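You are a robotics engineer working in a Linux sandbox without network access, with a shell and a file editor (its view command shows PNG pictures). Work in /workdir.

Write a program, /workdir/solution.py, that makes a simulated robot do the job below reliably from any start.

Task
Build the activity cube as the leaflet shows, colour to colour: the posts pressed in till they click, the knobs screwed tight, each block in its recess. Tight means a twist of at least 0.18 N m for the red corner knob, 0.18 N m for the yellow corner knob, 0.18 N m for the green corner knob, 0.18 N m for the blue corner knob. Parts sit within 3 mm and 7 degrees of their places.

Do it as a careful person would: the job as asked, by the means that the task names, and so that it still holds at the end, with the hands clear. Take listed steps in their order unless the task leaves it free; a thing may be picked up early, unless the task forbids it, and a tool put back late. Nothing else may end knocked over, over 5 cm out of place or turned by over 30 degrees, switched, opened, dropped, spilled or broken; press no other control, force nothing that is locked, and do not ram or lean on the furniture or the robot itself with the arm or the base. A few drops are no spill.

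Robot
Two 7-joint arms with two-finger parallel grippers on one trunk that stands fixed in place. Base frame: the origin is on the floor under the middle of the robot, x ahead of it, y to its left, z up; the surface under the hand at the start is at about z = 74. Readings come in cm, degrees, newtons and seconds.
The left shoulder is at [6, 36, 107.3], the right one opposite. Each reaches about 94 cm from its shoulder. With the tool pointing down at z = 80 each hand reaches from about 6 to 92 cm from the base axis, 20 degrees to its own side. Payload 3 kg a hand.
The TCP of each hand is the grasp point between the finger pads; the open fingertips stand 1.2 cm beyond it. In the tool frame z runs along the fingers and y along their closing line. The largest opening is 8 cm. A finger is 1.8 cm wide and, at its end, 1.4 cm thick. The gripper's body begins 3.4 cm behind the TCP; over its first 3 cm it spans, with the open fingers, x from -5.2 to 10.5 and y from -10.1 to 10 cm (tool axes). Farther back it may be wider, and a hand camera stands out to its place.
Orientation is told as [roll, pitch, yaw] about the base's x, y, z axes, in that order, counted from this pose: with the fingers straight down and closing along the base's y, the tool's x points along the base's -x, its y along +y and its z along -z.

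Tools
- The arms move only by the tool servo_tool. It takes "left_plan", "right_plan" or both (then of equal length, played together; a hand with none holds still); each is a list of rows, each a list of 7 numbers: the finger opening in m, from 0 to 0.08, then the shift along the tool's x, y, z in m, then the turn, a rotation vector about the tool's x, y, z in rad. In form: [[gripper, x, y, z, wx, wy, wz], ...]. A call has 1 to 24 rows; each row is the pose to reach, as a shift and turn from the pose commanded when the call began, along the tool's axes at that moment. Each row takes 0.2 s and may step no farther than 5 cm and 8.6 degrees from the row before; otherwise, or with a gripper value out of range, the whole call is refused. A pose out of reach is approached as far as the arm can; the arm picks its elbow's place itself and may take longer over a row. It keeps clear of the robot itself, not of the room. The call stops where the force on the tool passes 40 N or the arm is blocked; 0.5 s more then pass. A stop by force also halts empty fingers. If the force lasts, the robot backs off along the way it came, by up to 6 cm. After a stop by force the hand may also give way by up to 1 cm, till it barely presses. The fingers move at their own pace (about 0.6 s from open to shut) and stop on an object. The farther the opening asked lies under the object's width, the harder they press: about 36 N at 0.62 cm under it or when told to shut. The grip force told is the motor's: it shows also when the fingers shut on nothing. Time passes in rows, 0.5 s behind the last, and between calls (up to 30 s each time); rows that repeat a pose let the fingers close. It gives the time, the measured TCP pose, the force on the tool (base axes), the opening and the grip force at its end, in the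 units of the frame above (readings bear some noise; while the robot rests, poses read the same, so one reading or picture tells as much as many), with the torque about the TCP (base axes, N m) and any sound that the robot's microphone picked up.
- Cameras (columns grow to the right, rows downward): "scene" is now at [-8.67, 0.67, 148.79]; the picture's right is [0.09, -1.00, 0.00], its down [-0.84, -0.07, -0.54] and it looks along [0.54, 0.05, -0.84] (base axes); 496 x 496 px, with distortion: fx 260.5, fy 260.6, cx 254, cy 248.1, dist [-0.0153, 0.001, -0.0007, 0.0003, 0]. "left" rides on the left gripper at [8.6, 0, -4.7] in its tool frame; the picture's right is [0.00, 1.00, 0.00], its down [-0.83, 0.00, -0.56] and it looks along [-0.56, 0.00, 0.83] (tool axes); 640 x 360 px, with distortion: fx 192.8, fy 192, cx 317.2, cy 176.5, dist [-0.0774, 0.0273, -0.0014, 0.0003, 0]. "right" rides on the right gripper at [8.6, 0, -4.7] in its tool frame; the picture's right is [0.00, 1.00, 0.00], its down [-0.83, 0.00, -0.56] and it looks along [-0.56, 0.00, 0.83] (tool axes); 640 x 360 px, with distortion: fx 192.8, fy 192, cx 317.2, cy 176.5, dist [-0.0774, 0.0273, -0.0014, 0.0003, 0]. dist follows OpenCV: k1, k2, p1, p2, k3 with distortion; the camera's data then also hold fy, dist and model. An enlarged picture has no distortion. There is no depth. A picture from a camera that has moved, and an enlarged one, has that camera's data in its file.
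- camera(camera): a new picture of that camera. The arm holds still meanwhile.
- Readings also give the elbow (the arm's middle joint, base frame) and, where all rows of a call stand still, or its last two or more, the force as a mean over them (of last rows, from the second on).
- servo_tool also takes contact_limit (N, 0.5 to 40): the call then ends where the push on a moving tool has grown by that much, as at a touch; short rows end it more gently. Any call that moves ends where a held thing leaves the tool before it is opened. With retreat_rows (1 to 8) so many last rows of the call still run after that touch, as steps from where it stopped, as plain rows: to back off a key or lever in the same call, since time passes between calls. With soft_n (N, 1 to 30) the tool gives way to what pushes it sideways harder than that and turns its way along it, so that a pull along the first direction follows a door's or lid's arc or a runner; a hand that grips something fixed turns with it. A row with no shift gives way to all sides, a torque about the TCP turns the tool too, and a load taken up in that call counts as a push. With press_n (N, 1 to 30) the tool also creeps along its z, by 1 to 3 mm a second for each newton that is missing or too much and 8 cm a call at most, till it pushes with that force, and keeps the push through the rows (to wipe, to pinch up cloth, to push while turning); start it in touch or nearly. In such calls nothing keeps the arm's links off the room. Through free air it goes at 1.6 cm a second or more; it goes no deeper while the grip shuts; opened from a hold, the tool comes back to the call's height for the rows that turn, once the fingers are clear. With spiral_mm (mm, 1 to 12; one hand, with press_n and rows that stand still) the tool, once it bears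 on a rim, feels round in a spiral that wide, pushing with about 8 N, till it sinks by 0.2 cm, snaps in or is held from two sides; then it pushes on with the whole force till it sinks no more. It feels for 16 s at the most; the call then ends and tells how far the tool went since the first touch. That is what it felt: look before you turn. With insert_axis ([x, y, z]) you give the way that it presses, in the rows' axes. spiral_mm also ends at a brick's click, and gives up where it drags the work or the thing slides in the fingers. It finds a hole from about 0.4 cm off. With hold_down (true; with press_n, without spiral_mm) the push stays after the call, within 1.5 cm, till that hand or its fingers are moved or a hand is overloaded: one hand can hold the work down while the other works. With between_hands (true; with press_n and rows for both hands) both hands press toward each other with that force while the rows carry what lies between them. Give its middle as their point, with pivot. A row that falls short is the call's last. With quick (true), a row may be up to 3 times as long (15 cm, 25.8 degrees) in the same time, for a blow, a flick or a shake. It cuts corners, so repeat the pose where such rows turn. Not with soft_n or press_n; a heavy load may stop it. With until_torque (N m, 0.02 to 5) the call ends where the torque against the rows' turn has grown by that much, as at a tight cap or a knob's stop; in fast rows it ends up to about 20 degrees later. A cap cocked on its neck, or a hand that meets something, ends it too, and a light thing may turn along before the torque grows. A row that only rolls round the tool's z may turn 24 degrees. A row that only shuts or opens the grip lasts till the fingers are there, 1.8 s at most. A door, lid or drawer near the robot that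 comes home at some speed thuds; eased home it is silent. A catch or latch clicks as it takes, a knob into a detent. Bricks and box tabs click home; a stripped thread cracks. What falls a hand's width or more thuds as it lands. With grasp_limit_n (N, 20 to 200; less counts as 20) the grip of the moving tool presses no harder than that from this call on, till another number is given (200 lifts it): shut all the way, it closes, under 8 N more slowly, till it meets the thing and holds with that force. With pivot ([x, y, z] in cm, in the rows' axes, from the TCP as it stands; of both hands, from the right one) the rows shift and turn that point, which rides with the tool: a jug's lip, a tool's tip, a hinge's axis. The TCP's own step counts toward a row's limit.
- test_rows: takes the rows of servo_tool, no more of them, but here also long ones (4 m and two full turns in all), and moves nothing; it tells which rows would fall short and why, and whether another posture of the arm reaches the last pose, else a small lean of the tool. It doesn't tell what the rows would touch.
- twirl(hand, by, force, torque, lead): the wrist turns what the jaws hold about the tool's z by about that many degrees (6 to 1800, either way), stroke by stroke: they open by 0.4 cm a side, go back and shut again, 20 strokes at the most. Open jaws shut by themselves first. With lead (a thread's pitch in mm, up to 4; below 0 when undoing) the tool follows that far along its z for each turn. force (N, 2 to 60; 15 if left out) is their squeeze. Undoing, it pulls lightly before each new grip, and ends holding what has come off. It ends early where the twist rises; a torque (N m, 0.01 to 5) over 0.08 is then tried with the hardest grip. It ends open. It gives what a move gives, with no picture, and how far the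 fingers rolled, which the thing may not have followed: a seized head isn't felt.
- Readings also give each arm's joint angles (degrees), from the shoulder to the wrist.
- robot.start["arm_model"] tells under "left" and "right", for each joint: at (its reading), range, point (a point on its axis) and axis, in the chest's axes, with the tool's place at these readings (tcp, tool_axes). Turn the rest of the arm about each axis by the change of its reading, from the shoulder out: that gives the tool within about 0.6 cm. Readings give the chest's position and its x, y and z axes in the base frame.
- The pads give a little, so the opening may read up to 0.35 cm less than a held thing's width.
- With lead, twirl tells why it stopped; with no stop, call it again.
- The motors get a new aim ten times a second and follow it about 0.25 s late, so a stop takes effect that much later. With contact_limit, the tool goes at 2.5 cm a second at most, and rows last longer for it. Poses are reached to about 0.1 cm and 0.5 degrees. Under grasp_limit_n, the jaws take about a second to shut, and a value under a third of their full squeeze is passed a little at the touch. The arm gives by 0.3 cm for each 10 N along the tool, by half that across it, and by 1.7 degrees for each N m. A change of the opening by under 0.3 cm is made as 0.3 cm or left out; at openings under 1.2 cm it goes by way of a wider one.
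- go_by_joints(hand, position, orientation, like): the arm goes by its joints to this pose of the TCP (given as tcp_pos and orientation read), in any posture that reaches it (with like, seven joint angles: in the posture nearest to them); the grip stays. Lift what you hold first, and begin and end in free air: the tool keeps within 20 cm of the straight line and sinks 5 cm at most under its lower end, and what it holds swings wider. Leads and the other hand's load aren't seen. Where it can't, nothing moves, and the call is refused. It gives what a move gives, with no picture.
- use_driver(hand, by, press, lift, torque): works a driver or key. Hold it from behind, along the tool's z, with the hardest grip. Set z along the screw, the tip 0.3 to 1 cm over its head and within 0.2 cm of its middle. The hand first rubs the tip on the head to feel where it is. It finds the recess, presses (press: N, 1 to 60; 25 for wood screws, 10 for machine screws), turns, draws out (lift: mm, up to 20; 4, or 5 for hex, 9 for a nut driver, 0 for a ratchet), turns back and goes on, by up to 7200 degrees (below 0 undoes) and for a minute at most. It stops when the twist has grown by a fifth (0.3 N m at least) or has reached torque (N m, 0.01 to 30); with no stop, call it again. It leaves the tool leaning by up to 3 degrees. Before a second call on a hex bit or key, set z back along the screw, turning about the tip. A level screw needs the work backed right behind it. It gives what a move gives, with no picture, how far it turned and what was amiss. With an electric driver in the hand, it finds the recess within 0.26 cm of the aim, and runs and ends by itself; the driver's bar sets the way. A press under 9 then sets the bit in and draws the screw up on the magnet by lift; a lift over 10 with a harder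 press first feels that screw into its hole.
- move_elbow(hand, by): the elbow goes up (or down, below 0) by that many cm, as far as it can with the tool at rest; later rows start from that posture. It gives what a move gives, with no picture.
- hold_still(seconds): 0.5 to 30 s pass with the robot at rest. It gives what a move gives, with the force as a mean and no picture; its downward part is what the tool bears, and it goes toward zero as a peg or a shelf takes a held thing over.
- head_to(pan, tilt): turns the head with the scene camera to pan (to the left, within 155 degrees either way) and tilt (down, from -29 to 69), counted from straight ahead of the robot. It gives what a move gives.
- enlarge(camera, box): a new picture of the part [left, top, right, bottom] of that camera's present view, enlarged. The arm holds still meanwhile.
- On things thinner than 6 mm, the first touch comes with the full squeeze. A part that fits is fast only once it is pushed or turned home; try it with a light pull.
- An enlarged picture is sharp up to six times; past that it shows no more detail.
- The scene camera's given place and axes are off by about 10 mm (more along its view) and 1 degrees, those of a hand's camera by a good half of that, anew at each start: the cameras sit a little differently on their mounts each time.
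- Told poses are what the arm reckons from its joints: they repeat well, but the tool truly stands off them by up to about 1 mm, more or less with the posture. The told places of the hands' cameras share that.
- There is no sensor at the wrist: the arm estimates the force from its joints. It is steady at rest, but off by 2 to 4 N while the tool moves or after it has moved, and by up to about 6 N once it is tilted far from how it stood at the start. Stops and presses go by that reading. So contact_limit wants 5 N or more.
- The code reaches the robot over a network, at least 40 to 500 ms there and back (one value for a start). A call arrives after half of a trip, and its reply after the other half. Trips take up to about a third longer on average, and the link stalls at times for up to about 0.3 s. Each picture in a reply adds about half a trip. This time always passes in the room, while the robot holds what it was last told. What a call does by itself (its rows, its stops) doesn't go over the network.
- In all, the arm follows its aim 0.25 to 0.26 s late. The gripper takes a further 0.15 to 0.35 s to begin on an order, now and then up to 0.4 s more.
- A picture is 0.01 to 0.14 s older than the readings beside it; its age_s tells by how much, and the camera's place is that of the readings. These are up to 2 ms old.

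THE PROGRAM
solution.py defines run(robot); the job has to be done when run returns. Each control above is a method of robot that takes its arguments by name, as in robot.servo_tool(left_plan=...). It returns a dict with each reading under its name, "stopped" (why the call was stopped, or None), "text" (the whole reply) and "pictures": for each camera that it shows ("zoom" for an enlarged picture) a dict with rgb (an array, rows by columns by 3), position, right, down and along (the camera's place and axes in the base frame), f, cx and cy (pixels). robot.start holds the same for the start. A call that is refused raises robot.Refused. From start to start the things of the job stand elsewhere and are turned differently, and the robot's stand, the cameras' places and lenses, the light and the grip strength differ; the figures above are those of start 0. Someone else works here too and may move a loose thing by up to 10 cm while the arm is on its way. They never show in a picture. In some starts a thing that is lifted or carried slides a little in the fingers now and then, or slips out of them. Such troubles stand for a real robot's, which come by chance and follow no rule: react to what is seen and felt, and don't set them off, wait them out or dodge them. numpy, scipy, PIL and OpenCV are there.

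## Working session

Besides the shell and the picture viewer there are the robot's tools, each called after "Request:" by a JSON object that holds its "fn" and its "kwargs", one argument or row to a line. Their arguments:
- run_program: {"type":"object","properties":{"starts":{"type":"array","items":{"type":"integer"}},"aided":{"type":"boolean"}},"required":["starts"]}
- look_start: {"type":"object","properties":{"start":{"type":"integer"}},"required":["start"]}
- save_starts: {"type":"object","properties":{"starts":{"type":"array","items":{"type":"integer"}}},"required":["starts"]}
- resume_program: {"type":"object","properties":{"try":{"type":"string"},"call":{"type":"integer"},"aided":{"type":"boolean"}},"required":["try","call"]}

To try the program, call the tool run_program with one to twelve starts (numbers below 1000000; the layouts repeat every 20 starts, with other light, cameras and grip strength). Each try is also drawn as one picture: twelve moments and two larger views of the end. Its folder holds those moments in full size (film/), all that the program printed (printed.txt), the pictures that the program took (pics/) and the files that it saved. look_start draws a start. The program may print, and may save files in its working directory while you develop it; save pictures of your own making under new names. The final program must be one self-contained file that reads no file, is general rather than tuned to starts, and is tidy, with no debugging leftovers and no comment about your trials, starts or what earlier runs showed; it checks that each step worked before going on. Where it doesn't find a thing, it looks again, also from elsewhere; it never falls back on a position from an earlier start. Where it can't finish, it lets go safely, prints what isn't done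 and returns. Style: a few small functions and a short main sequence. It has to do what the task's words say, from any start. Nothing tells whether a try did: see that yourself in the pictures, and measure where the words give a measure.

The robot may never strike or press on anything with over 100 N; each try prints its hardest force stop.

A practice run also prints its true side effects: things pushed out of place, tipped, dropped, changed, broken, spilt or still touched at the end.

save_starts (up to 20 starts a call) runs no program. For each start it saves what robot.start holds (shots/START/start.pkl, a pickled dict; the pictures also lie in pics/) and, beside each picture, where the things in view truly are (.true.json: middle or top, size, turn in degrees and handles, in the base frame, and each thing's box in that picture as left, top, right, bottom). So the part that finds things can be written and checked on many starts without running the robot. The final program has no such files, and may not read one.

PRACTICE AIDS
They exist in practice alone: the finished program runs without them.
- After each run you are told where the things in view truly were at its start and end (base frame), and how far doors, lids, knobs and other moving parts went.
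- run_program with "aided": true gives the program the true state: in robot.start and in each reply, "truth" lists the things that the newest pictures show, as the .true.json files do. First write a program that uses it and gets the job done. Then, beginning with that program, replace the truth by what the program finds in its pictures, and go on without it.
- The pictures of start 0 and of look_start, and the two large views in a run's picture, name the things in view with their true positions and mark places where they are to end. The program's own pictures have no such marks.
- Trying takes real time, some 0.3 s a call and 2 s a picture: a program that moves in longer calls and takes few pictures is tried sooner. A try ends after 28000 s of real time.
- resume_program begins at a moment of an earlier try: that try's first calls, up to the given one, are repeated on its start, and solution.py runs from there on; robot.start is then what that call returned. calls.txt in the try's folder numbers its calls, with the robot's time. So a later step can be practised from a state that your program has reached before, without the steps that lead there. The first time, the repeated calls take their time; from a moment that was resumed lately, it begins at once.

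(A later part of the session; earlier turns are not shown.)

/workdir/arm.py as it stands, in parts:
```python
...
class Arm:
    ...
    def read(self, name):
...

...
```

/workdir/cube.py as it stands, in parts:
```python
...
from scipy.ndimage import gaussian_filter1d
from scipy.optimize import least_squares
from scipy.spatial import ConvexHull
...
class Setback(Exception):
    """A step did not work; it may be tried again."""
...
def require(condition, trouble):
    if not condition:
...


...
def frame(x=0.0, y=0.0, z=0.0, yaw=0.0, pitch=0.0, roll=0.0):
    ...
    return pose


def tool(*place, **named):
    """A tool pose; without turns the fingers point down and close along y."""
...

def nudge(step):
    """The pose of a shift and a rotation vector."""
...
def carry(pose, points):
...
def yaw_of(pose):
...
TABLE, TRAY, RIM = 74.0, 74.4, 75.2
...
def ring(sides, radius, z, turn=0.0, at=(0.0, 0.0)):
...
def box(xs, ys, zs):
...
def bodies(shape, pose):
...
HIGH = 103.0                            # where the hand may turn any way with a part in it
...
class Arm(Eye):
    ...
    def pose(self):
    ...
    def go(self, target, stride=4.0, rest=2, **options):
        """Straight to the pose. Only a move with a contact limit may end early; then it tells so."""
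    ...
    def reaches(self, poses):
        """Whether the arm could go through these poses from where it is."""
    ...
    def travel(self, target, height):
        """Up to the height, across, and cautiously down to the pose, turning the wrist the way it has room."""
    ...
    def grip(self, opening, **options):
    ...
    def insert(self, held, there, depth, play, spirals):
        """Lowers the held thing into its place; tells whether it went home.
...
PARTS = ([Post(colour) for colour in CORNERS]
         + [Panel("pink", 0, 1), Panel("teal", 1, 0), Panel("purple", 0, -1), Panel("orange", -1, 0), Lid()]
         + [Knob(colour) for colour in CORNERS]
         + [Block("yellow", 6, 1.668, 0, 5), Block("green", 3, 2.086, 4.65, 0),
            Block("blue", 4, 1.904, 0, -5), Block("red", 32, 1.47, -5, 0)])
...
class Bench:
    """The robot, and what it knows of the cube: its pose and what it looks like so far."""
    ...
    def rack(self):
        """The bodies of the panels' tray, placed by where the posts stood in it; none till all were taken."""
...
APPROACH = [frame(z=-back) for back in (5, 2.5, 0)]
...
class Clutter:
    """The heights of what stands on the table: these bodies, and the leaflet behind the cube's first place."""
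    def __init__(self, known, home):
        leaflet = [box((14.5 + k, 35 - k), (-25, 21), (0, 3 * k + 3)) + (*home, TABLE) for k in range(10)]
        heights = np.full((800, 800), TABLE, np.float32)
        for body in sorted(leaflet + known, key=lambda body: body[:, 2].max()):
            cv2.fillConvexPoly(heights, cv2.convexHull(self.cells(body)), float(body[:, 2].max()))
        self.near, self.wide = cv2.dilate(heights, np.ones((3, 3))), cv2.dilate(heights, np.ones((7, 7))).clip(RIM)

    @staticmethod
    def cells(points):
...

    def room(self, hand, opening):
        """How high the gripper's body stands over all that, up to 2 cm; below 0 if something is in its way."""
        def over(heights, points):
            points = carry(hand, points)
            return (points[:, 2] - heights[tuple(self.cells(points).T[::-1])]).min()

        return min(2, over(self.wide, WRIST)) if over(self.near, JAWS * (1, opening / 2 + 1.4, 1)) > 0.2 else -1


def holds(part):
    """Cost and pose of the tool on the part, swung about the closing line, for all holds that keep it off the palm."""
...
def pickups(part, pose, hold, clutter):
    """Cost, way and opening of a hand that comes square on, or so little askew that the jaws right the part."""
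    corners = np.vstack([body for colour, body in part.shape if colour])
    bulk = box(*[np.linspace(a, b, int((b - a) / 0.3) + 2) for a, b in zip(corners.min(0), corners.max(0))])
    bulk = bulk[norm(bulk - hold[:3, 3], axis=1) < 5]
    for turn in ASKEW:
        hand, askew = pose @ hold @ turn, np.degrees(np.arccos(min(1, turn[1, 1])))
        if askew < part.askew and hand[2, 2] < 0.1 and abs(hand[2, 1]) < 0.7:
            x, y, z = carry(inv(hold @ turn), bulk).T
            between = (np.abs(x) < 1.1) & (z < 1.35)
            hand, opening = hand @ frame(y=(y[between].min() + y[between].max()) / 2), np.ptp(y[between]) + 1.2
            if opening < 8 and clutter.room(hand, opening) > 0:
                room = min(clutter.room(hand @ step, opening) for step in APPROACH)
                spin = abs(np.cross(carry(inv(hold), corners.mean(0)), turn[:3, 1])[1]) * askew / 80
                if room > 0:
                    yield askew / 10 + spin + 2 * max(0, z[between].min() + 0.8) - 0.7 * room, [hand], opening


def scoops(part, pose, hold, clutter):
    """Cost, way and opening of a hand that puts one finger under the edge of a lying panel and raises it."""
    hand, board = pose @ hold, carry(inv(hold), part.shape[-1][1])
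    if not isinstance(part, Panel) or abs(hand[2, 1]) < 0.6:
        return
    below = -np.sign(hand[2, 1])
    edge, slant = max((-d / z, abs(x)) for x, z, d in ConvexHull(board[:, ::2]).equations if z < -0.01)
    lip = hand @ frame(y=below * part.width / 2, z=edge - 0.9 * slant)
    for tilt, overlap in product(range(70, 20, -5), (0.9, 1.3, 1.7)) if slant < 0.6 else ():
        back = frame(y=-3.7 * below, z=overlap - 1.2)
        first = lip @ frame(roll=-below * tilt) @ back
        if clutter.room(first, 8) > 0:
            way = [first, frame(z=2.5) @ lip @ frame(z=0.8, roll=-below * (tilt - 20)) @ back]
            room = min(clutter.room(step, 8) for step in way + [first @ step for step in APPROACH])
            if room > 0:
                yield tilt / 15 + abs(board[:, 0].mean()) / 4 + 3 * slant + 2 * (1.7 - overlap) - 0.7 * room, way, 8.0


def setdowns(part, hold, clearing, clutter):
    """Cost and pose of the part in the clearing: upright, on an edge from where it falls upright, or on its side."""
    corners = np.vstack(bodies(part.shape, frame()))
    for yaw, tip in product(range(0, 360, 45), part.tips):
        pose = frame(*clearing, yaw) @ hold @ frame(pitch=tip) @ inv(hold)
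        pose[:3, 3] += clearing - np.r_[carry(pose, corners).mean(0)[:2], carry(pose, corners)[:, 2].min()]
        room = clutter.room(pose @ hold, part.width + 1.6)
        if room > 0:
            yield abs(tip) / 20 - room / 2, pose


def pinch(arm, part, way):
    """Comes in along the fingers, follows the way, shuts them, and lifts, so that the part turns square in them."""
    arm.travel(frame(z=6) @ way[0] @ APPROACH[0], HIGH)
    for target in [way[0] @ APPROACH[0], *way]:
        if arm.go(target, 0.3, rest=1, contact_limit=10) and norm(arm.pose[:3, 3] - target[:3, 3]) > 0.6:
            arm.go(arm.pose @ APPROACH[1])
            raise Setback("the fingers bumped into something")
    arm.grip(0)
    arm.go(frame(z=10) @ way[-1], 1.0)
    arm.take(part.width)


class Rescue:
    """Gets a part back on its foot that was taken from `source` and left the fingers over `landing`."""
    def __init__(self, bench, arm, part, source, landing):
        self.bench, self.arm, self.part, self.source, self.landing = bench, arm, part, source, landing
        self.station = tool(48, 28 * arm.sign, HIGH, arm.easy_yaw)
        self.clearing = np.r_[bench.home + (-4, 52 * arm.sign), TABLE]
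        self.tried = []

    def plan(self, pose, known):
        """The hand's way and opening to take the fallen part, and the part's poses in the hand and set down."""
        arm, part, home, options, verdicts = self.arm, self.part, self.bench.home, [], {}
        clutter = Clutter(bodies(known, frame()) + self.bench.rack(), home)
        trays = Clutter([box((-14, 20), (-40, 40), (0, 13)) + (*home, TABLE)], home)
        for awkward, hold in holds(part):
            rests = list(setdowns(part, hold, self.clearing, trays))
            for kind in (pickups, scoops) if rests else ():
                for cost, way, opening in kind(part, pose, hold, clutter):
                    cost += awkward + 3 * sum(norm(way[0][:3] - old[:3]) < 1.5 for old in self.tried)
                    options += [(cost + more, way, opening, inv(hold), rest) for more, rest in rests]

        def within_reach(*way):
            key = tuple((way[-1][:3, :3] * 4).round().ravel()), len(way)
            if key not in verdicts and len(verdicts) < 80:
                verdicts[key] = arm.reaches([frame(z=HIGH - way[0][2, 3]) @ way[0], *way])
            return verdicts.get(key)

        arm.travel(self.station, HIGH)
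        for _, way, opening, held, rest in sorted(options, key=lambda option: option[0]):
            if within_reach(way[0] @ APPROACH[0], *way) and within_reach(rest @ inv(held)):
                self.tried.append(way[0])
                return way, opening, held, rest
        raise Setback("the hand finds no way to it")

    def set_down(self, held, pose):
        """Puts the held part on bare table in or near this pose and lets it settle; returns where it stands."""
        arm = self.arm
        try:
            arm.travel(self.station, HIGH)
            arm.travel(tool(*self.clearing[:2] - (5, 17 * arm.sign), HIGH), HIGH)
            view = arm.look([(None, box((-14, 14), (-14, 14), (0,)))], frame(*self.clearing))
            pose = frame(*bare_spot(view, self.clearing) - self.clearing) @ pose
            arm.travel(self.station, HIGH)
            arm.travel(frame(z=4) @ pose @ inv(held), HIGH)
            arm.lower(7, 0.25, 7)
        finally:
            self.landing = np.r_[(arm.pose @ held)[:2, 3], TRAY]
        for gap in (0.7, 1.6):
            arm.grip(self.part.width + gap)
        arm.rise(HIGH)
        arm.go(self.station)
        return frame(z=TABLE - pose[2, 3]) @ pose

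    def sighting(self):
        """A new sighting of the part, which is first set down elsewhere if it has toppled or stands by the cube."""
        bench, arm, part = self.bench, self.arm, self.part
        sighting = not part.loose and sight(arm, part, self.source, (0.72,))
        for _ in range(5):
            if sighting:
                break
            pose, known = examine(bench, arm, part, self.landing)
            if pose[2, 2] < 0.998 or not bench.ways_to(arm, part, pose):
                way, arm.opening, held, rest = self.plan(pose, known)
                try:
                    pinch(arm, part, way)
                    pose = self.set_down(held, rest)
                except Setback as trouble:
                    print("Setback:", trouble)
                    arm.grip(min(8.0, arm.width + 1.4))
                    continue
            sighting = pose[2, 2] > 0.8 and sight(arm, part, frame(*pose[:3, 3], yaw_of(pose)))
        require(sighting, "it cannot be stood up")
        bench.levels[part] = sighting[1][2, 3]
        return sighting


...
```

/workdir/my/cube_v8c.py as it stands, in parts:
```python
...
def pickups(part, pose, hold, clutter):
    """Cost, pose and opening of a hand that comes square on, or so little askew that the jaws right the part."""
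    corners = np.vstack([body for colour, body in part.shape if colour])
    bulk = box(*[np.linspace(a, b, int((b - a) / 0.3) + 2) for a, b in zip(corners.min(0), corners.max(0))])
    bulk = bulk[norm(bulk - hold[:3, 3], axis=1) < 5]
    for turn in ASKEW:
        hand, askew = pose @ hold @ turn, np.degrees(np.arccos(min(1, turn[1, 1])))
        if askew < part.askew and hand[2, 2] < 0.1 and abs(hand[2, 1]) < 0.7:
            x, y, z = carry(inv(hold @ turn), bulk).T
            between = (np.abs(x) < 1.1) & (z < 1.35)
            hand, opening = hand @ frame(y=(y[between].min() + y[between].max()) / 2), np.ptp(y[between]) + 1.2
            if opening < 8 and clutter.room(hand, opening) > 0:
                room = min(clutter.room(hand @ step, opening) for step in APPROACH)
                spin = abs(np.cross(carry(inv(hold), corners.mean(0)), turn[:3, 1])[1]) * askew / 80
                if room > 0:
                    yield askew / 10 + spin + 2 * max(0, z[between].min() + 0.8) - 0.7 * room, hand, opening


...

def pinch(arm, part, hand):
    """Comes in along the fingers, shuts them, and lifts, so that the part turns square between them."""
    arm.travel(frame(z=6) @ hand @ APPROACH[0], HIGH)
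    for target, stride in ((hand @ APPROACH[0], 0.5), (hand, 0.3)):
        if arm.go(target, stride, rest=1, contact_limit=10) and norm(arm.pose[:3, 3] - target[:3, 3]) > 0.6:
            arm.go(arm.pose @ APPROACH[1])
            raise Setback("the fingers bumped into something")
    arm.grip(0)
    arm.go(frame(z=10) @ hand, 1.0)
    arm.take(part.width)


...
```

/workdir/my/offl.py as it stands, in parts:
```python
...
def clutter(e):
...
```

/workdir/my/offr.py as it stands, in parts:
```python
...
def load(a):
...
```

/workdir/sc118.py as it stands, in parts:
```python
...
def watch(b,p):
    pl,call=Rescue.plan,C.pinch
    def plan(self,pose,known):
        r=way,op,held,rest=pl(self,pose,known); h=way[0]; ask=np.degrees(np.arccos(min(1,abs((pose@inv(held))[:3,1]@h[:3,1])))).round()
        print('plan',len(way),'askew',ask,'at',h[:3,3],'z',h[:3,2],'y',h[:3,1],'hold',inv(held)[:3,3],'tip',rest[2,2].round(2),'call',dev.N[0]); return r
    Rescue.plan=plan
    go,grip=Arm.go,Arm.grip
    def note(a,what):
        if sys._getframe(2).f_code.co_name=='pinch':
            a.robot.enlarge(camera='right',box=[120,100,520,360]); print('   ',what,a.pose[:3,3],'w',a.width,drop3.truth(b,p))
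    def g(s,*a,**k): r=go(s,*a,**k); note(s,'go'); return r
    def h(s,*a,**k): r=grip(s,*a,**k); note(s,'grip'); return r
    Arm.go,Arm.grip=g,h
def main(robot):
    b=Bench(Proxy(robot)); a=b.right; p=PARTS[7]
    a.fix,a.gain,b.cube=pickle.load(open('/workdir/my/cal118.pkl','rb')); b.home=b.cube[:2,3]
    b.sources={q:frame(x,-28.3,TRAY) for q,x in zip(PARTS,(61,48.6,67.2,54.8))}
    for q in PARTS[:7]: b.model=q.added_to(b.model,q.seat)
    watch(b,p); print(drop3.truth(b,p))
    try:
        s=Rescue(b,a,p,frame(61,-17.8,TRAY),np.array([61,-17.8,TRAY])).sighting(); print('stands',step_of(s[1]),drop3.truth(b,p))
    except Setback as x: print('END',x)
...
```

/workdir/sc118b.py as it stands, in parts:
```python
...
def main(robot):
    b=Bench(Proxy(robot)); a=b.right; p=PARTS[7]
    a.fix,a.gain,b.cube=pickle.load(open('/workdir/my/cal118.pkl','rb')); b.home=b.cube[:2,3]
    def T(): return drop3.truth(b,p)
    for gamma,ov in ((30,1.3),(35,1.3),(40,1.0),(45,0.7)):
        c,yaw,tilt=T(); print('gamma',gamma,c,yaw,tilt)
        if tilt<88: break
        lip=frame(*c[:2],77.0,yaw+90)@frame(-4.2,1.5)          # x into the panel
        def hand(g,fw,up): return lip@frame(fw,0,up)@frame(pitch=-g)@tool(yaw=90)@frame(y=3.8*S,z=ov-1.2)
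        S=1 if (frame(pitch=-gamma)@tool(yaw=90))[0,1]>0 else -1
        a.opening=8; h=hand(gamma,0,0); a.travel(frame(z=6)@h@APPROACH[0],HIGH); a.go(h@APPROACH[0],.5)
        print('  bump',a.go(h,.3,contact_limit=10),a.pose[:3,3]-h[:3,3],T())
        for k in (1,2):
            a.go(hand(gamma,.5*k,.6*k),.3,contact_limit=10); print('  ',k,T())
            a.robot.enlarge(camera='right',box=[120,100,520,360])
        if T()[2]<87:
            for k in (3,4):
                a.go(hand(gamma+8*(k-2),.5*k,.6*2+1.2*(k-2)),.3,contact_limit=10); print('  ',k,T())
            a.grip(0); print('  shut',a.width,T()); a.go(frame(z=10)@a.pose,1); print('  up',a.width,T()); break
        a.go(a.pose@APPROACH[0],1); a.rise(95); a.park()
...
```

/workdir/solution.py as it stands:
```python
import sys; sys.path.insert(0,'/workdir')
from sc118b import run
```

```bash
cd /workdir && ls runs/052_start118/pics | grep png | tr '\n' ' '; python - <<'E'
import json,glob,cv2,numpy as np
ims=[]
for f in sorted(glob.glob('/workdir/runs/052_start118/pics/*_zoom.json')):
    d=json.load(open(f))
    if d['position'][0]>10: ims.append(cv2.resize(cv2.imread(f[:-4]+'png'),(640,400)))
ims=ims[-8:]; ims+=[ims[0]*0]*(9-len(ims))
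cv2.imwrite('/workdir/my/a.png',np.vstack([np.hstack(ims[i:i+3]) for i in (0,3,6)]))
E
```

```text
360_left.png 361_right.png 363_scene.png 364_zoom.png 370_zoom.png 372_zoom.png 373_zoom.png 375_zoom.png 376_zoom.png 377_zoom.png 385_zoom.png 390_zoom.png 392_zoom.png 393_zoom.png 395_zoom.png 396_zoom.png 397_zoom.png 405_zoom.png 410_zoom.png 412_zoom.png 413_zoom.png 415_zoom.png 416_zoom.png 417_zoom.png 425_zoom.png 430_zoom.png 432_zoom.png 433_zoom.png 435_zoom.png 436_zoom.png 437_zoom.png 
```

View /workdir/my/a.png

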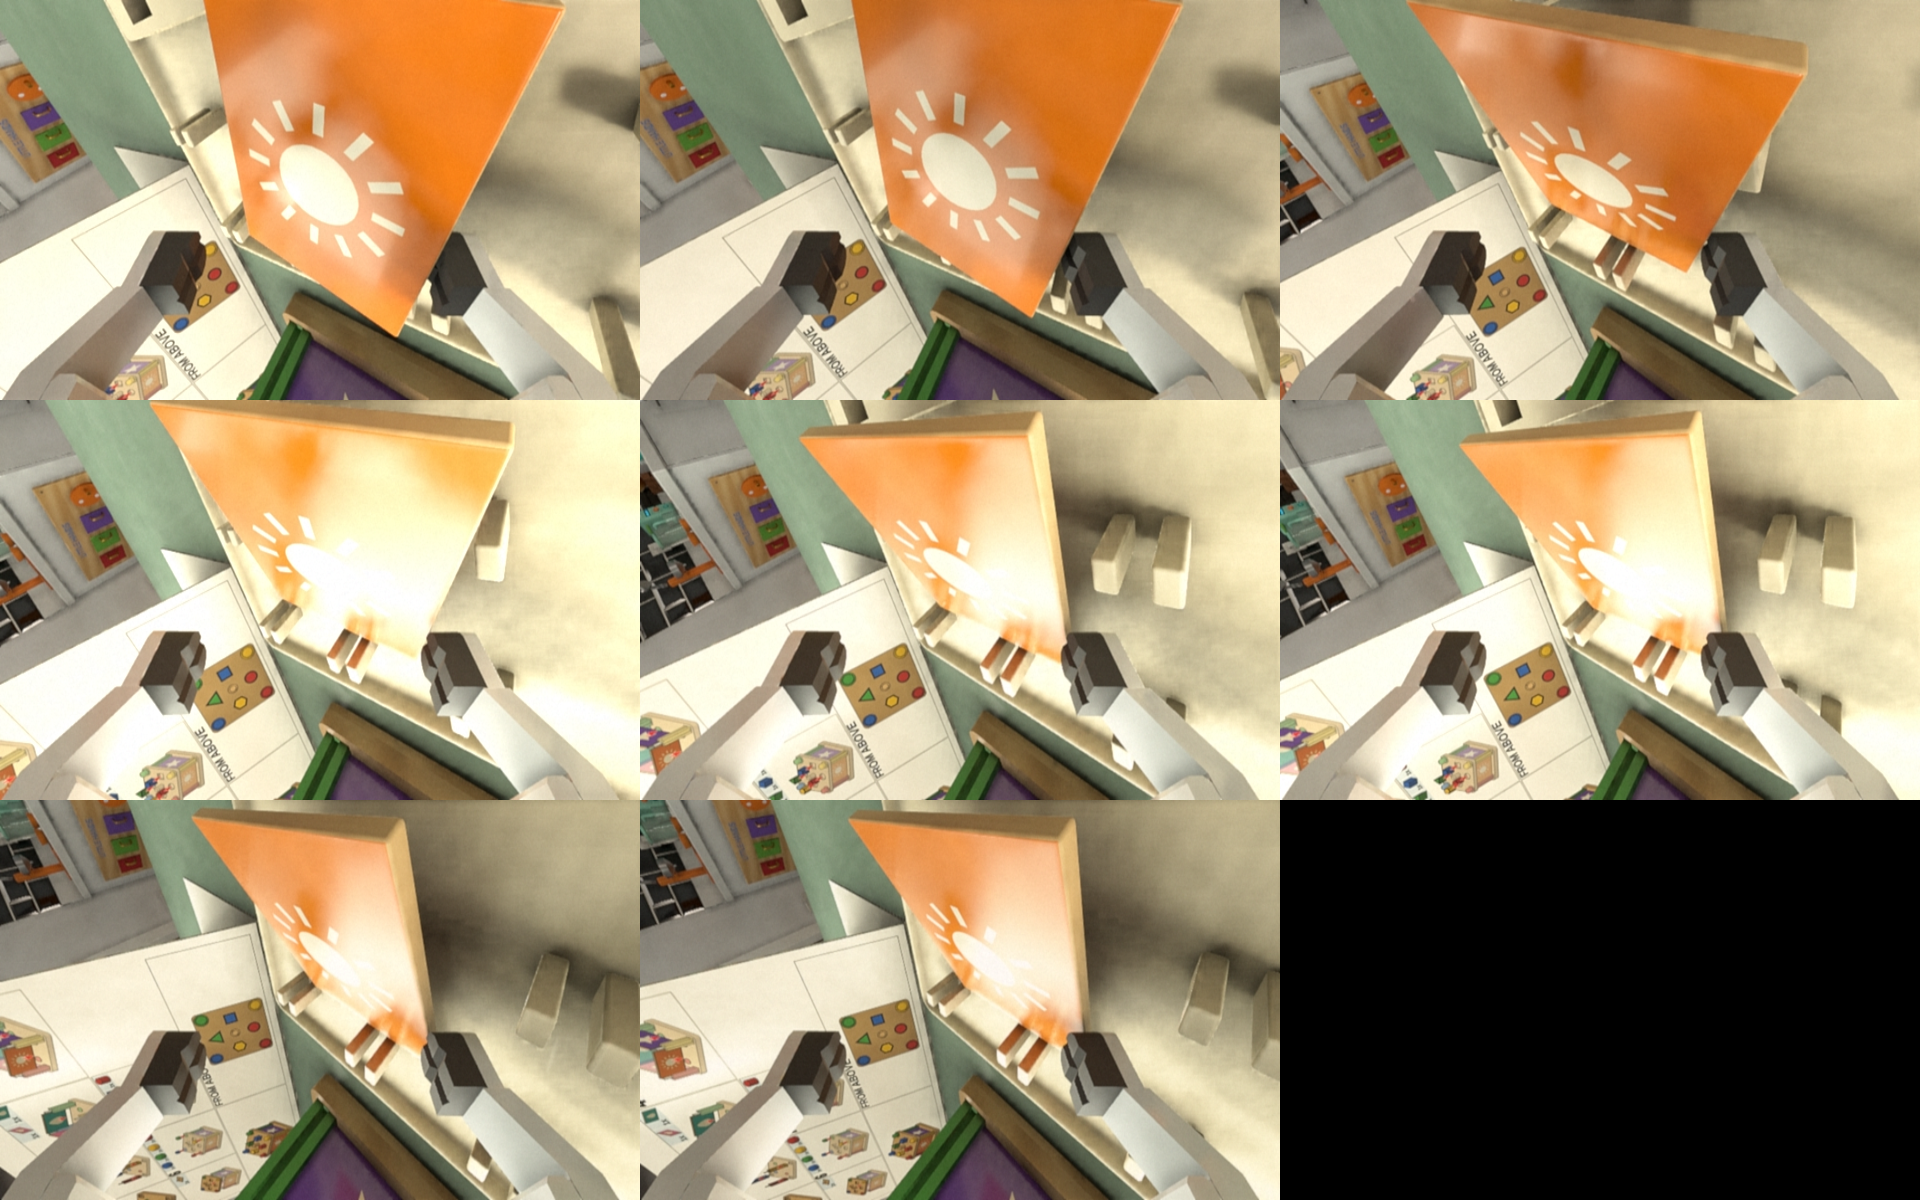

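```bash
cd /workdir && sed -i 's/for gamma,ov in ((30,1.3),(35,1.3),(40,1.0),(45,0.7)):/for gamma,ov in ((40,1.4),):/; s/frame(-4.2,1.5)/frame(-4.2,0.3)/; s/a.go(hand(gamma,.5\*k,.6\*k),.3,contact_limit=10)/a.go(hand(gamma,.6*k,.45*k),.3,contact_limit=10)/' sc118b.py
```

```text
(no output)
```

Request:
{"fn": "resume_program", "kwargs": {
  "try": "050_start118",
  "call": 309,
  "aided": true
}}

```text
start 118: the program ran to its end; ended at 660 s after 25 calls; force stops 0; side effects: none; picture: runs/053_start118/film.png
truly, at the start (base frame, cm): cube base middle [59.0, 4.3, 75.0], turned -90.0 degrees; orange sun panel middle [61.0, -17.8, 78.6], turned -90.0 degrees; purple star panel middle [48.6, -17.8, 78.6], turned -90.0 degrees; teal raindrop panel middle [67.2, -17.8, 78.6], turned -90.0 degrees; pink heart panel middle [54.8, -17.8, 78.6], turned -90.0 degrees; cube lid middle [61.5, 30.8, 76.4], turned -90.0 degrees; red round block middle [47.6, 27.9, 75.9], turned -90.0 degrees; blue square block middle [47.6, 39.5, 75.9], turned -90.0 degrees; green triangle block middle [47.3, 34.1, 75.9], turned -60.0 degrees; yellow hexagon block middle [47.6, 22.1, 75.9], turned -90.0 degrees; red corner post middle [54.8, -28.3, 80.4], turned -90.0 degrees; red corner knob middle [61.0, -34.1, 75.4], turned -135.0 degrees; yellow corner post middle [67.2, -28.3, 80.4], turned -90.0 degrees; yellow corner knob middle [48.6, -34.1, 75.4], turned -135.0 degrees; green corner post middle [48.6, -28.3, 80.4], turned -90.0 degrees; green corner knob middle [67.2, -34.1, 75.4], turned -135.0 degrees
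truly, at the end (base frame, cm): cube base middle [59.0, 4.3, 75.0], turned -89.0 degrees; orange sun panel middle [58.6, -20.6, 77.3], turned -109.0 degrees; purple star panel middle [59.0, -2.5, 80.2], turned -179.0 degrees; teal raindrop panel middle [65.8, 4.4, 80.2], turned -89.0 degrees; pink heart panel middle [58.8, 11.1, 80.2], turned -179.0 degrees; cube lid middle [61.5, 30.8, 76.4], turned -90.0 degrees; red round block middle [47.6, 27.9, 75.9], turned -90.0 degrees; blue square block middle [47.6, 39.5, 75.9], turned -90.0 degrees; green triangle block middle [47.3, 34.1, 75.9], turned -60.0 degrees; yellow hexagon block middle [47.6, 22.1, 75.9], turned -90.0 degrees; red corner post middle [52.1, 11.0, 80.9], turned -89.0 degrees; red corner knob middle [61.0, -34.0, 75.4], turned -135.0 degrees; yellow corner post middle [52.2, -2.6, 80.9], turned -90.0 degrees; yellow corner knob middle [48.6, -34.0, 75.4], turned -135.0 degrees; green corner post middle [65.8, -2.4, 80.9], turned -89.0 degrees; green corner knob middle [67.2, -34.0, 75.4], turned -135.0 degrees
gamma 40 [56.9, -20.1, 77.3] -109.0 90
  bump False [0.03 0.01 0.02] ([57.0, -20.0, 77.3], -109.0, 90)
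   1 ([57.7, -20.4, 77.3], -109.0, 90)
   2 ([58.6, -20.6, 77.3], -109.0, 90)
cpu 0
```

```bash
cd /workdir && python - <<'E'
s=open('cube.py').read()
def rep(a,b,n=1):
    global s
    assert s.count(a)==n,(a,s.count(a)); s=s.replace(a,b)
i,j=s.index('def scoops('),s.index('def setdowns(')
s=s[:i]+'''def slides(part, pose, clutter):
    """Cost, shift and new pose for each way to slide a lying panel till it tips, so that an edge stands up."""
    board = carry(pose, box((0,), np.linspace(-6, 6, 31), np.linspace(0.1, 8.3, 22)))
    middle = board.mean(0)
    for way in ring(16, 1, 0):
        rests = []
        for length in np.arange(0, 8.1, 0.5):
            rests.append(clutter.plane_under(board + length * way))
            if length and rests[-1][2] > rests[-2][2] + 0.3:
                break
            if length > 1:
                slope = min(norm(rest[:2]) for rest in rests[-2:])
                up, old = np.r_[-rests[-1][:2], 1], pose[:3, 0] * np.sign(pose[2, 0])
                turn = Rotation.align_vectors([up], [old])[0].as_rotvec(degrees=True)
                new = nudge([*middle[:2] + length * way[:2], rests[-1][2] + 0.3, *turn]) @ frame(*-middle) @ pose
                if slope > 0.3:
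                    yield length / 20 - 4 * slope, (length - 0.25) * way, new


'''+s[j:]
rep('''    """Cost, way and opening of a hand that comes square on, or so little askew that the jaws right the part."""
''','''    """Cost, pose and opening of a hand that comes square on, or so little askew that the jaws right the part."""
''')
rep("- 0.7 * room, [hand], opening","- 0.7 * room, hand, opening")
rep('''def pinch(arm, part, way):
    """Comes in along the fingers, follows the way, shuts them, and lifts, so that the part turns square in them."""
    arm.travel(frame(z=6) @ way[0] @ APPROACH[0], HIGH)
    for target in [way[0] @ APPROACH[0], *way]:
        if arm.go(target, 0.3, rest=1, contact_limit=10) and norm(arm.pose[:3, 3] - target[:3, 3]) > 0.6:
            arm.go(arm.pose @ APPROACH[1])
            raise Setback("the fingers bumped into something")
    arm.grip(0)
    arm.go(frame(z=10) @ way[-1], 1.0)
''','''def pinch(arm, part, hand):
    """Comes in along the fingers, shuts them, and lifts, so that the part turns square between them."""
    arm.travel(frame(z=6) @ hand @ APPROACH[0], HIGH)
    for target, stride in ((hand @ APPROACH[0], 0.5), (hand, 0.3)):
        if arm.go(target, stride, rest=1, contact_limit=10) and norm(arm.pose[:3, 3] - target[:3, 3]) > 0.6:
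            arm.go(arm.pose @ APPROACH[1])
            raise Setback("the fingers bumped into something")
    arm.grip(0)
    arm.go(frame(z=10) @ hand, 1.0)
''')
rep("from scipy.optimize import least_squares","from scipy.optimize import least_squares, linprog")
rep('''        self.near, self.wide = cv2.dilate(heights, np.ones((3, 3))), cv2.dilate(heights, np.ones((7, 7))).clip(RIM)
''','''        self.exact = heights
        self.near, self.wide = cv2.dilate(heights, np.ones((3, 3))), cv2.dilate(heights, np.ones((7, 7))).clip(RIM)
''')
rep('''    def room(self, hand, opening):
''','''    def plane_under(self, points):
        """The slopes along x and y, and the height at its middle, at which a board of these points comes to rest."""
        offsets = np.c_[points[:, :2] - points[:, :2].mean(0), np.ones(len(points))]
        return linprog((0, 0, 1), -offsets, -self.exact[tuple(self.cells(points).T[::-1])], bounds=(None, None)).x

    def room(self, hand, opening):
''')
i,j=s.index('    def plan(self, pose, known):'),s.index('    def set_down(')
s=s[:i]+'''    def within_reach(self, *way):
        key = tuple((way[-1][:3, :3] * 4).round().ravel()), len(way)
        if key not in self.verdicts and len(self.verdicts) < 120:
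            self.verdicts[key] = self.arm.reaches([frame(z=HIGH - way[0][2, 3]) @ way[0], *way])
        return self.verdicts.get(key)

    def plan(self, pose, clutter):
        """The hand's pose and opening to take the fallen part, and the part's poses in the hand and set down."""
        part, home, options = self.part, self.bench.home, []
        trays = Clutter([box((-14, 20), (-40, 40), (0, 13)) + (*home, TABLE)], home)
        for awkward, hold in holds(part):
            ways = list(pickups(part, pose, hold, clutter))
            for (cost, hand, opening), (more, rest) in product(ways, ways and setdowns(part, hold, self.clearing, trays)):
                cost += awkward + more + 3 * sum(norm(hand[:3] - old[:3]) < 1.5 for old in self.tried)
                options.append((cost, hand, opening, inv(hold), rest))
        for _, hand, opening, held, rest in sorted(options, key=lambda option: option[0]):
            if self.within_reach(hand @ APPROACH[0], hand) and self.within_reach(rest @ inv(held)):
                return hand, opening, held, rest
        return None

    def tip(self, pose, clutter):
        """Slides a panel that lies too flat to where it tips and can be taken."""
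        top = np.vstack(bodies(self.part.shape, pose)).mean(0) + (0, 0, 0.3)
        hands = [tool(*top, self.arm.easy_yaw + yaw) @ frame(roll=roll)
                 for roll in (0, 12, -12) for yaw in (0, 30, -30, 60, -60, 90, -90, 120, -120, 150, -150)]
        tried = []
        for _, shift, tipped in sorted(slides(self.part, pose, clutter), key=lambda slide: slide[0]):
            hand = next((hand for hand in hands if min(clutter.room(frame(*way) @ hand @ frame(z=-1.2), 0)
                                                       for way in (0 * shift, shift)) > 0), None)
            if hand is not None and len(tried) < 6 and all(norm(shift - other) > 2 for other in tried):
                tried.append(shift)
                if self.plan(tipped, clutter):
                    return self.arm.drag(hand, shift @ hand[:3, :3])
        raise Setback("the hand finds no way to it")

'''+s[j:]
rep("        self.tried = []\n","        self.tried, self.verdicts = [], {}\n")
rep('''                way, arm.opening, held, rest = self.plan(pose, known)
                try:
                    pinch(arm, part, way)
''','''                clutter = Clutter(bodies(known, frame()) + bench.rack(), bench.home)
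                arm.travel(self.station, HIGH)
                plan = self.plan(pose, clutter)
                if not plan:
                    require(isinstance(part, Panel), "the hand finds no way to it")
                    self.tip(pose, clutter)
                    continue
                hand, arm.opening, held, rest = plan
                self.tried.append(hand)
                try:
                    pinch(arm, part, hand)
''')
open('cube.py','w').write(s)
E
cat > my/plans.py <<'E'
import sys,pickle,glob,time,numpy as np
sys.path.insert(0,'/workdir')
import cube as C
from cube import *
np.set_printoptions(suppress=True,precision=1,linewidth=220)
SLOT={'purple':-9.3,'pink':-3.1,'orange':3.1,'teal':9.3}
def say(p,pose,src):
    c=np.vstack(bodies(p.shape[-1:],pose))
    return f"mid {c.mean(0)-src[:3,3]*(1,1,0)} z {c[:,2].min():.1f} {c[:,2].max():.1f} slope {np.degrees(np.arccos(abs(pose[2,0]))):.0f}"
def plan(e):
    p=[q for q in PARTS if q.name==e['part']][0]; b=Bench.__new__(Bench); b.home=e['home']; src=e['source']
    b.sources={q:frame(src[0,3]-SLOT[p.colour]+x,src[1,3]-10.5) for q,x in zip(PARTS,SLOT.values())}
    class A:
        sign=-1; easy_yaw=50; reaches=staticmethod(lambda w:True); travel=staticmethod(lambda *a:None)
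        drag=staticmethod(lambda h,s: print('      drag',h[:3,:3]@s,'yaw',round(yaw_of(h)),'z',h[:3,2]))
    t=time.process_time(); clutter=Clutter(bodies(e['known'],frame())+b.rack(),b.home); R=Rescue(b,A,p,src,None); pl=R.plan
    def plan(pose,cl):
        r=pl(pose,cl); head='      '+say(p,pose,src)
        if r is None: print(head,'no way'); return r
        h,op,held,rest=r; ask=np.degrees(np.arccos(min(1,abs((pose@inv(held))[:3,1]@h[:3,1]))))
        print(head,f'| askew {ask:.0f} z',h[:3,2],'y',h[:3,1],'hold',inv(held)[:3,3],inv(held)[:3,2],'tip',rest[2,2].round(1)); return r
    R.plan=plan; print(p.name)
    try: R.plan(e['pose'],clutter) or R.tip(e['pose'],clutter)
    except Setback as x: print('      NO WAY')
    print('      cpu',round(time.process_time()-t))
if __name__=='__main__':
    for e in pickle.load(open('my/r118.pkl','rb')): plan(e)
    for f in sorted(glob.glob('runs/037*/fallen.pkl')):
        for e in pickle.load(open(f,'rb')):
            if 'known' in e and 'panel' in e['part'] and e.get('share',0)>.4 and e['pose'][2,2]<.99: plan(e)
E
python my/plans.py
```

```text
orange panel
      mid [-4.1 -2.2 77.2] z 76.9 77.6 slope 1 no way
      mid [-4.1  4.8 77. ] z 74.2 79.8 slope 21 | askew 40 z [ 0.4  0.4 -0.8] y [0.3 0.8 0.5] hold [-0.  -4.7  7. ] [ 0.   1.  -0.2] tip 1.0
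      drag [0.  6.7 0. ] yaw 80 z [ 0.  0. -1.]
      cpu 6
orange panel
      mid [-2.4 -3.5 77.3] z 76.9 77.7 slope 1 no way
      NO WAY
      cpu 3
purple panel
      mid [-7.7  1.9 75.2] z 74.0 76.3 slope 10 no way
      mid [-1.7  4.4 76.9] z 75.2 78.7 slope 21 | askew 40 z [-0.5 -0.2 -0.9] y [-0.9 -0.1  0.5] hold [0.  4.9 0.8] [-0.  -0.3  0.9] tip 0.0
      drag [5.8 2.4 0. ] yaw -10 z [ 0.  0. -1.]
      cpu 6
teal panel
      mid [-2.9  0.5 79.7] z 76.7 82.7 slope 42 no way
      mid [-2.9  6.  79.8] z 75.5 84.1 slope 49 | askew 10 z [ 0.5 -0.1 -0.8] y [-0.8 -0.2 -0.5] hold [0.  3.3 7. ] [-0. -0. -1.] tip 1.0
      drag [0.  5.2 0. ] yaw 50 z [ 0.  0. -1.]
      cpu 7
purple panel
      mid [-5.2  2.5 75.4] z 74.0 76.8 slope 15 no way
      mid [-1.   0.8 77.3] z 74.7 79.8 slope 23 no way
      mid [-1.3 -1.3 77.2] z 74.6 79.7 slope 23 no way
      mid [-6.3 -0.2 75.8] z 74.0 77.6 slope 21 no way
      mid [-4.6  3.9 76. ] z 74.1 77.9 slope 20 no way
      mid [-4.6  1.2 76.1] z 74.1 78.1 slope 20 no way
      mid [-1.3  6.4 76.5] z 74.1 78.9 slope 17 no way
      NO WAY
      cpu 17
purple panel
      mid [-0.2 -3.  79.8] z 74.3 85.3 slope 89 | askew 0 z [-0.   0.2 -1. ] y [-1.  -0.1 -0. ] hold [0.  4.7 7. ] [-0. -0. -1.] tip 1.0
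      cpu 7
orange panel
      mid [10.   0.4 76.2] z 74.0 78.4 slope 22 | askew 40 z [ 0.5  0.  -0.9] y [0.9 0.  0.5] hold [-0.  -1.6  1.4] [0.  0.2 1. ] tip 0.0
      cpu 2
purple panel
      mid [ 6.9 -0.3 77.3] z 77.0 77.6 slope 0 no way
      mid [ 5.   4.4 77.1] z 74.6 79.7 slope 22 | askew 40 z [ 0.   0.5 -0.9] y [0.  0.9 0.5] hold [0.  4.7 4.2] [-0. -1. -0.] tip 0.0
      drag [-1.8  4.4 -0. ] yaw 80 z [ 0.2 -0.  -1. ]
      cpu 5
purple panel
      mid [ 7.3  2.3 77.3] z 77.0 77.6 slope 0 no way
      mid [ 6.   5.5 76.7] z 74.2 79.3 slope 20 | askew 40 z [ 0.1  0.5 -0.9] y [0.1 0.9 0.5] hold [-0.  -4.7  4.2] [ 0.  1. -0.] tip 0.0
      drag [-1.2  3.   0. ] yaw 80 z [ 0.2 -0.  -1. ]
      cpu 5
purple panel
      mid [ 8.   6.9 76.4] z 74.0 78.7 slope 19 no way
      NO WAY
      cpu 3
purple panel
      mid [ 7.6  8.5 76. ] z 73.9 78.1 slope 17 no way
      NO WAY
      cpu 3
orange panel
      mid [-4.1 -1.4 77.2] z 76.9 77.5 slope 0 no way
      mid [-4.1  4.6 77. ] z 74.5 79.6 slope 21 | askew 40 z [ 0.4  0.3 -0.8] y [0.4 0.8 0.5] hold [-0.  -4.7  7. ] [ 0.   0.9 -0.5] tip 1.0
      drag [-0.   5.7  0. ] yaw 50 z [ 0.  0. -1.]
      cpu 6
purple panel
      mid [-11.2  12.2  74.3] z 74.0 74.7 slope 0 no way
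      NO WAY
      cpu 2
orange panel
      mid [ 2.  -2.3 77. ] z 74.4 79.7 slope 19 | askew 40 z [ 0.2  0.5 -0.9] y [-0.2 -0.8 -0.5] hold [0.  5.2 7.3] [-0.  -0.9 -0.5] tip 1.0
      cpu 2
```

```bash
cd /workdir && python - <<'E'
s=open('sc118.py').read()
i,j=s.index('    def plan(self,pose,known):'),s.index('    Rescue.plan=plan')
s=s[:i]+'''    def plan(self,pose,known):
        r=pl(self,pose,known); c=np.vstack(bodies(p.shape,pose))
        if r is None: print('no plan',c.mean(0),np.degrees(np.arccos(abs(pose[2,0]))).round()); return r
        h,op,held,rest=r; ask=np.degrees(np.arccos(min(1,abs((pose@inv(held))[:3,1]@h[:3,1])))).round()
        print('plan',c.mean(0),np.degrees(np.arccos(abs(pose[2,0]))).round(),'askew',ask,'at',h[:3,3],'z',h[:3,2],'y',h[:3,1],'hold',inv(held)[:3,3],'tip',rest[2,2].round(2),'call',dev.N[0]); return r
'''+s[j:]
s=s.replace("f_code.co_name=='pinch':","f_code.co_name in('pinch','set_down') and what!='go':")
s=s.replace("        s=Rescue(","        R=Rescue(").replace("TRAY])).sighting();","TRAY])); s=R.sighting();")
open('sc118.py','w').write(s)
E
printf "import sys; sys.path.insert(0,'/workdir')\nfrom sc118 import run\n" > solution.py
```

```text
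(no output)
```

Request:
{"fn": "resume_program", "kwargs": {
  "try": "050_start118",
  "call": 309,
  "aided": true
}}

```text
start 118: the program ran to its end; ended at 1132 s after 158 calls; force stops 0; side effects: none; picture: runs/054_start118/film.png
truly, at the start (base frame, cm): cube base middle [59.0, 4.3, 75.0], turned -90.0 degrees; orange sun panel middle [61.0, -17.8, 78.6], turned -90.0 degrees; purple star panel middle [48.6, -17.8, 78.6], turned -90.0 degrees; teal raindrop panel middle [67.2, -17.8, 78.6], turned -90.0 degrees; pink heart panel middle [54.8, -17.8, 78.6], turned -90.0 degrees; cube lid middle [61.5, 30.8, 76.4], turned -90.0 degrees; red round block middle [47.6, 27.9, 75.9], turned -90.0 degrees; blue square block middle [47.6, 39.5, 75.9], turned -90.0 degrees; green triangle block middle [47.3, 34.1, 75.9], turned -60.0 degrees; yellow hexagon block middle [47.6, 22.1, 75.9], turned -90.0 degrees; red corner post middle [54.8, -28.3, 80.4], turned -90.0 degrees; red corner knob middle [61.0, -34.1, 75.4], turned -135.0 degrees; yellow corner post middle [67.2, -28.3, 80.4], turned -90.0 degrees; yellow corner knob middle [48.6, -34.1, 75.4], turned -135.0 degrees; green corner post middle [48.6, -28.3, 80.4], turned -90.0 degrees; green corner knob middle [67.2, -34.1, 75.4], turned -135.0 degrees
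truly, at the end (base frame, cm): cube base middle [59.0, 4.3, 75.0], turned -89.0 degrees; orange sun panel middle [55.0, -47.8, 78.2], turned 180.0 degrees; purple star panel middle [59.0, -2.5, 80.2], turned -179.0 degrees; teal raindrop panel middle [65.8, 4.4, 80.2], turned -89.0 degrees; pink heart panel middle [58.8, 11.1, 80.2], turned -179.0 degrees; cube lid middle [61.5, 30.8, 76.4], turned -90.0 degrees; red round block middle [47.6, 27.9, 75.9], turned -90.0 degrees; blue square block middle [47.6, 39.5, 75.9], turned -90.0 degrees; green triangle block middle [47.3, 34.1, 75.9], turned -60.0 degrees; yellow hexagon block middle [47.6, 22.1, 75.9], turned -90.0 degrees; red corner post middle [52.1, 11.0, 80.9], turned -89.0 degrees; red corner knob middle [60.8, -36.7, 75.4], turned -134.0 degrees; yellow corner post middle [52.2, -2.6, 80.9], turned -90.0 degrees; yellow corner knob middle [48.4, -36.8, 75.4], turned -134.0 degrees; green corner post middle [65.8, -2.4, 80.9], turned -89.0 degrees; green corner knob middle [67.0, -36.7, 75.4], turned -134.0 degrees
([56.9, -20.1, 77.3], -109.0, 90)
no plan [ 56.34 -19.83  77.25] 1.0
plan [ 59.21 -12.92  76.96] 21.0 askew 40.0 at [ 55.6  -16.42  78.47] z [ 0.37  0.39 -0.84] y [0.3  0.8  0.51] hold [-0.  -4.7  7. ] tip 1.0 call 25
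no plan [ 59.13 -11.02  76.41] 18.0
plan [ 58.18 -13.33  77.11] 22.0 askew 40.0 at [ 54.7  -17.01  78.68] z [ 0.45  0.34 -0.83] y [0.38 0.77 0.52] hold [-0.  -4.7  7. ] tip 1.0 call 57
plan [ 58.32 -12.82  76.53] 20.0 askew 40.0 at [ 57.64 -17.32  78.23] z [-0.06  0.5  -0.86] y [-0.05  0.86  0.5 ] hold [0.  4.7 4.2] tip 0.0 call 90
    grip [ 57.64 -17.3   78.46] w 2.04 ([59.0, -13.1, 76.7], -107.0, 96)
    grip [ 54.84 -47.4   84.98] w 1.29 ([54.9, -47.5, 80.1], 90.0, 90)
    grip [ 54.84 -47.4   84.98] w 2.18 ([54.9, -47.5, 80.1], 90.0, 90)
plan [ 54.8  -48.03  80.03] 90.0 askew 0.0 at [ 54.79 -50.23  84.73] z [0. 1. 0.] y [ 1. -0.  0.] hold [0.  4.7 7. ] tip 1.0 call 129
    grip [ 54.77 -50.23  84.75] w 0.59 ([54.8, -47.5, 80.1], 180.0, 90)
    grip [ 50.29 -47.71  80.92] w 1.29 ([55.0, -47.8, 78.2], 180.0, 0)
    grip [ 50.29 -47.71  80.92] w 2.18 ([55.0, -47.8, 78.2], 180.0, 0)
stands [ 54.92 -47.71  74.     0.     0.    89.45] ([55.0, -47.8, 78.2], 180.0, 0)
cpu 143
```

```bash
cd /workdir; cp cube.py my/cube_v9a.py; grep -E '^ *[0-9]+ (=|!|\.)' runs/054_start118/log.txt | cut -c1-200
```

```text
 626 . r servo {'contact_limit': 15} [53.99, -17.76, 89.89] [0.1, 0.2, 90.1] F [1.1, 0.5, -1.2] w 2.18  
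 695 . r servo {'contact_limit': 15} [56.42, -19.74, 79.76] [-0.1, 0.0, 80.1] F [2.4, 1.3, -1.0] w 0.0  
 696 . r servo {'contact_limit': 15} [56.31, -19.83, 79.76] [0.0, -0.3, 79.8] F [2.1, 0.8, -0.7] w 0.0  
 701 . r servo {'contact_limit': 5} [56.34, -19.8, 78.79] [0.0, -0.3, 79.8] F [1.1, 0.4, -0.9] w 0.0 stopped in row 10 (right hand): TOUCH 
 704 . r servo {'press_n': 4} [59.19, -13.25, 78.8] [-0.1, -0.2, 79.7] F [1.9, -1.7, 2.7] w 0.0  
 823 . r servo {'contact_limit': 15} [59.18, -11.07, 79.87] [-0.3, 0.0, 79.9] F [0.9, 1.1, 0.0] w 0.0  
 825 . r servo {'contact_limit': 15} [59.17, -10.93, 78.86] [0.2, 0.1, 80.4] F [0.7, 0.6, 1.0] w 0.0  
 829 . r servo {'contact_limit': 5} [59.19, -10.92, 78.29] [0.2, 0.1, 80.4] F [0.4, 1.9, 1.8] w 0.0 stopped in row 8 (right hand): TOUCH 
 832 . r servo {'press_n': 4} [58.37, -12.91, 78.49] [0.0, 0.0, 80.5] F [2.2, 4.2, 3.8] w 0.0  
 943 . r servo {'contact_limit': 15} [57.96, -19.74, 88.5] [30.6, 1.0, 4.5] F [3.3, -0.2, 0.0] w 4.0  
 946 . r servo {'contact_limit': 10} [57.94, -19.82, 82.57] [30.1, 1.0, 4.0] F [2.6, 0.8, -0.5] w 4.0  
 951 . r servo {'contact_limit': 10} [57.64, -17.34, 78.22] [30.2, 1.6, 4.0] F [3.6, -0.5, -1.1] w 4.0  
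 981 . r servo {'contact_limit': 15} [54.84, -47.37, 88.73] [-0.1, 19.9, 90.2] F [-0.2, 1.3, -2.5] w 0.59  
 986 . r servo {'contact_limit': 7} [54.84, -47.4, 84.98] [-0.1, 19.8, 90.1] F [0.7, 2.2, -0.5] w 0.59 stopped in row 17 (right hand): TOUCH 
1064 . r servo {'contact_limit': 15} [54.83, -55.21, 90.71] [159.5, 89.7, 69.4] F [3.3, -0.4, -2.9] w 1.74  
1068 . r servo {'contact_limit': 10} [54.8, -55.24, 84.72] [38.6, 89.9, -51.5] F [3.1, -1.5, -2.9] w 1.74  
1072 . r servo {'contact_limit': 10} [54.78, -50.28, 84.76] [37.8, 89.9, -52.3] F [3.6, -1.7, -2.6] w 1.74  
1106 . r servo {'contact_limit': 15} [50.28, -47.69, 85.06] [-0.1, -0.2, -0.3] F [1.0, 1.6, -1.7] w 0.59  
1111 . r servo {'contact_limit': 7} [50.28, -47.72, 80.92] [-0.1, -0.2, -0.3] F [1.6, 1.2, -2.7] w 0.59 stopped in row 19 (right hand): TOUCH 
1130 . r servo {'contact_limit': 15} [54.94, -54.73, 89.48] [0.0, 0.2, -180.0] F [1.8, 0.8, -1.5] w 2.18  
```

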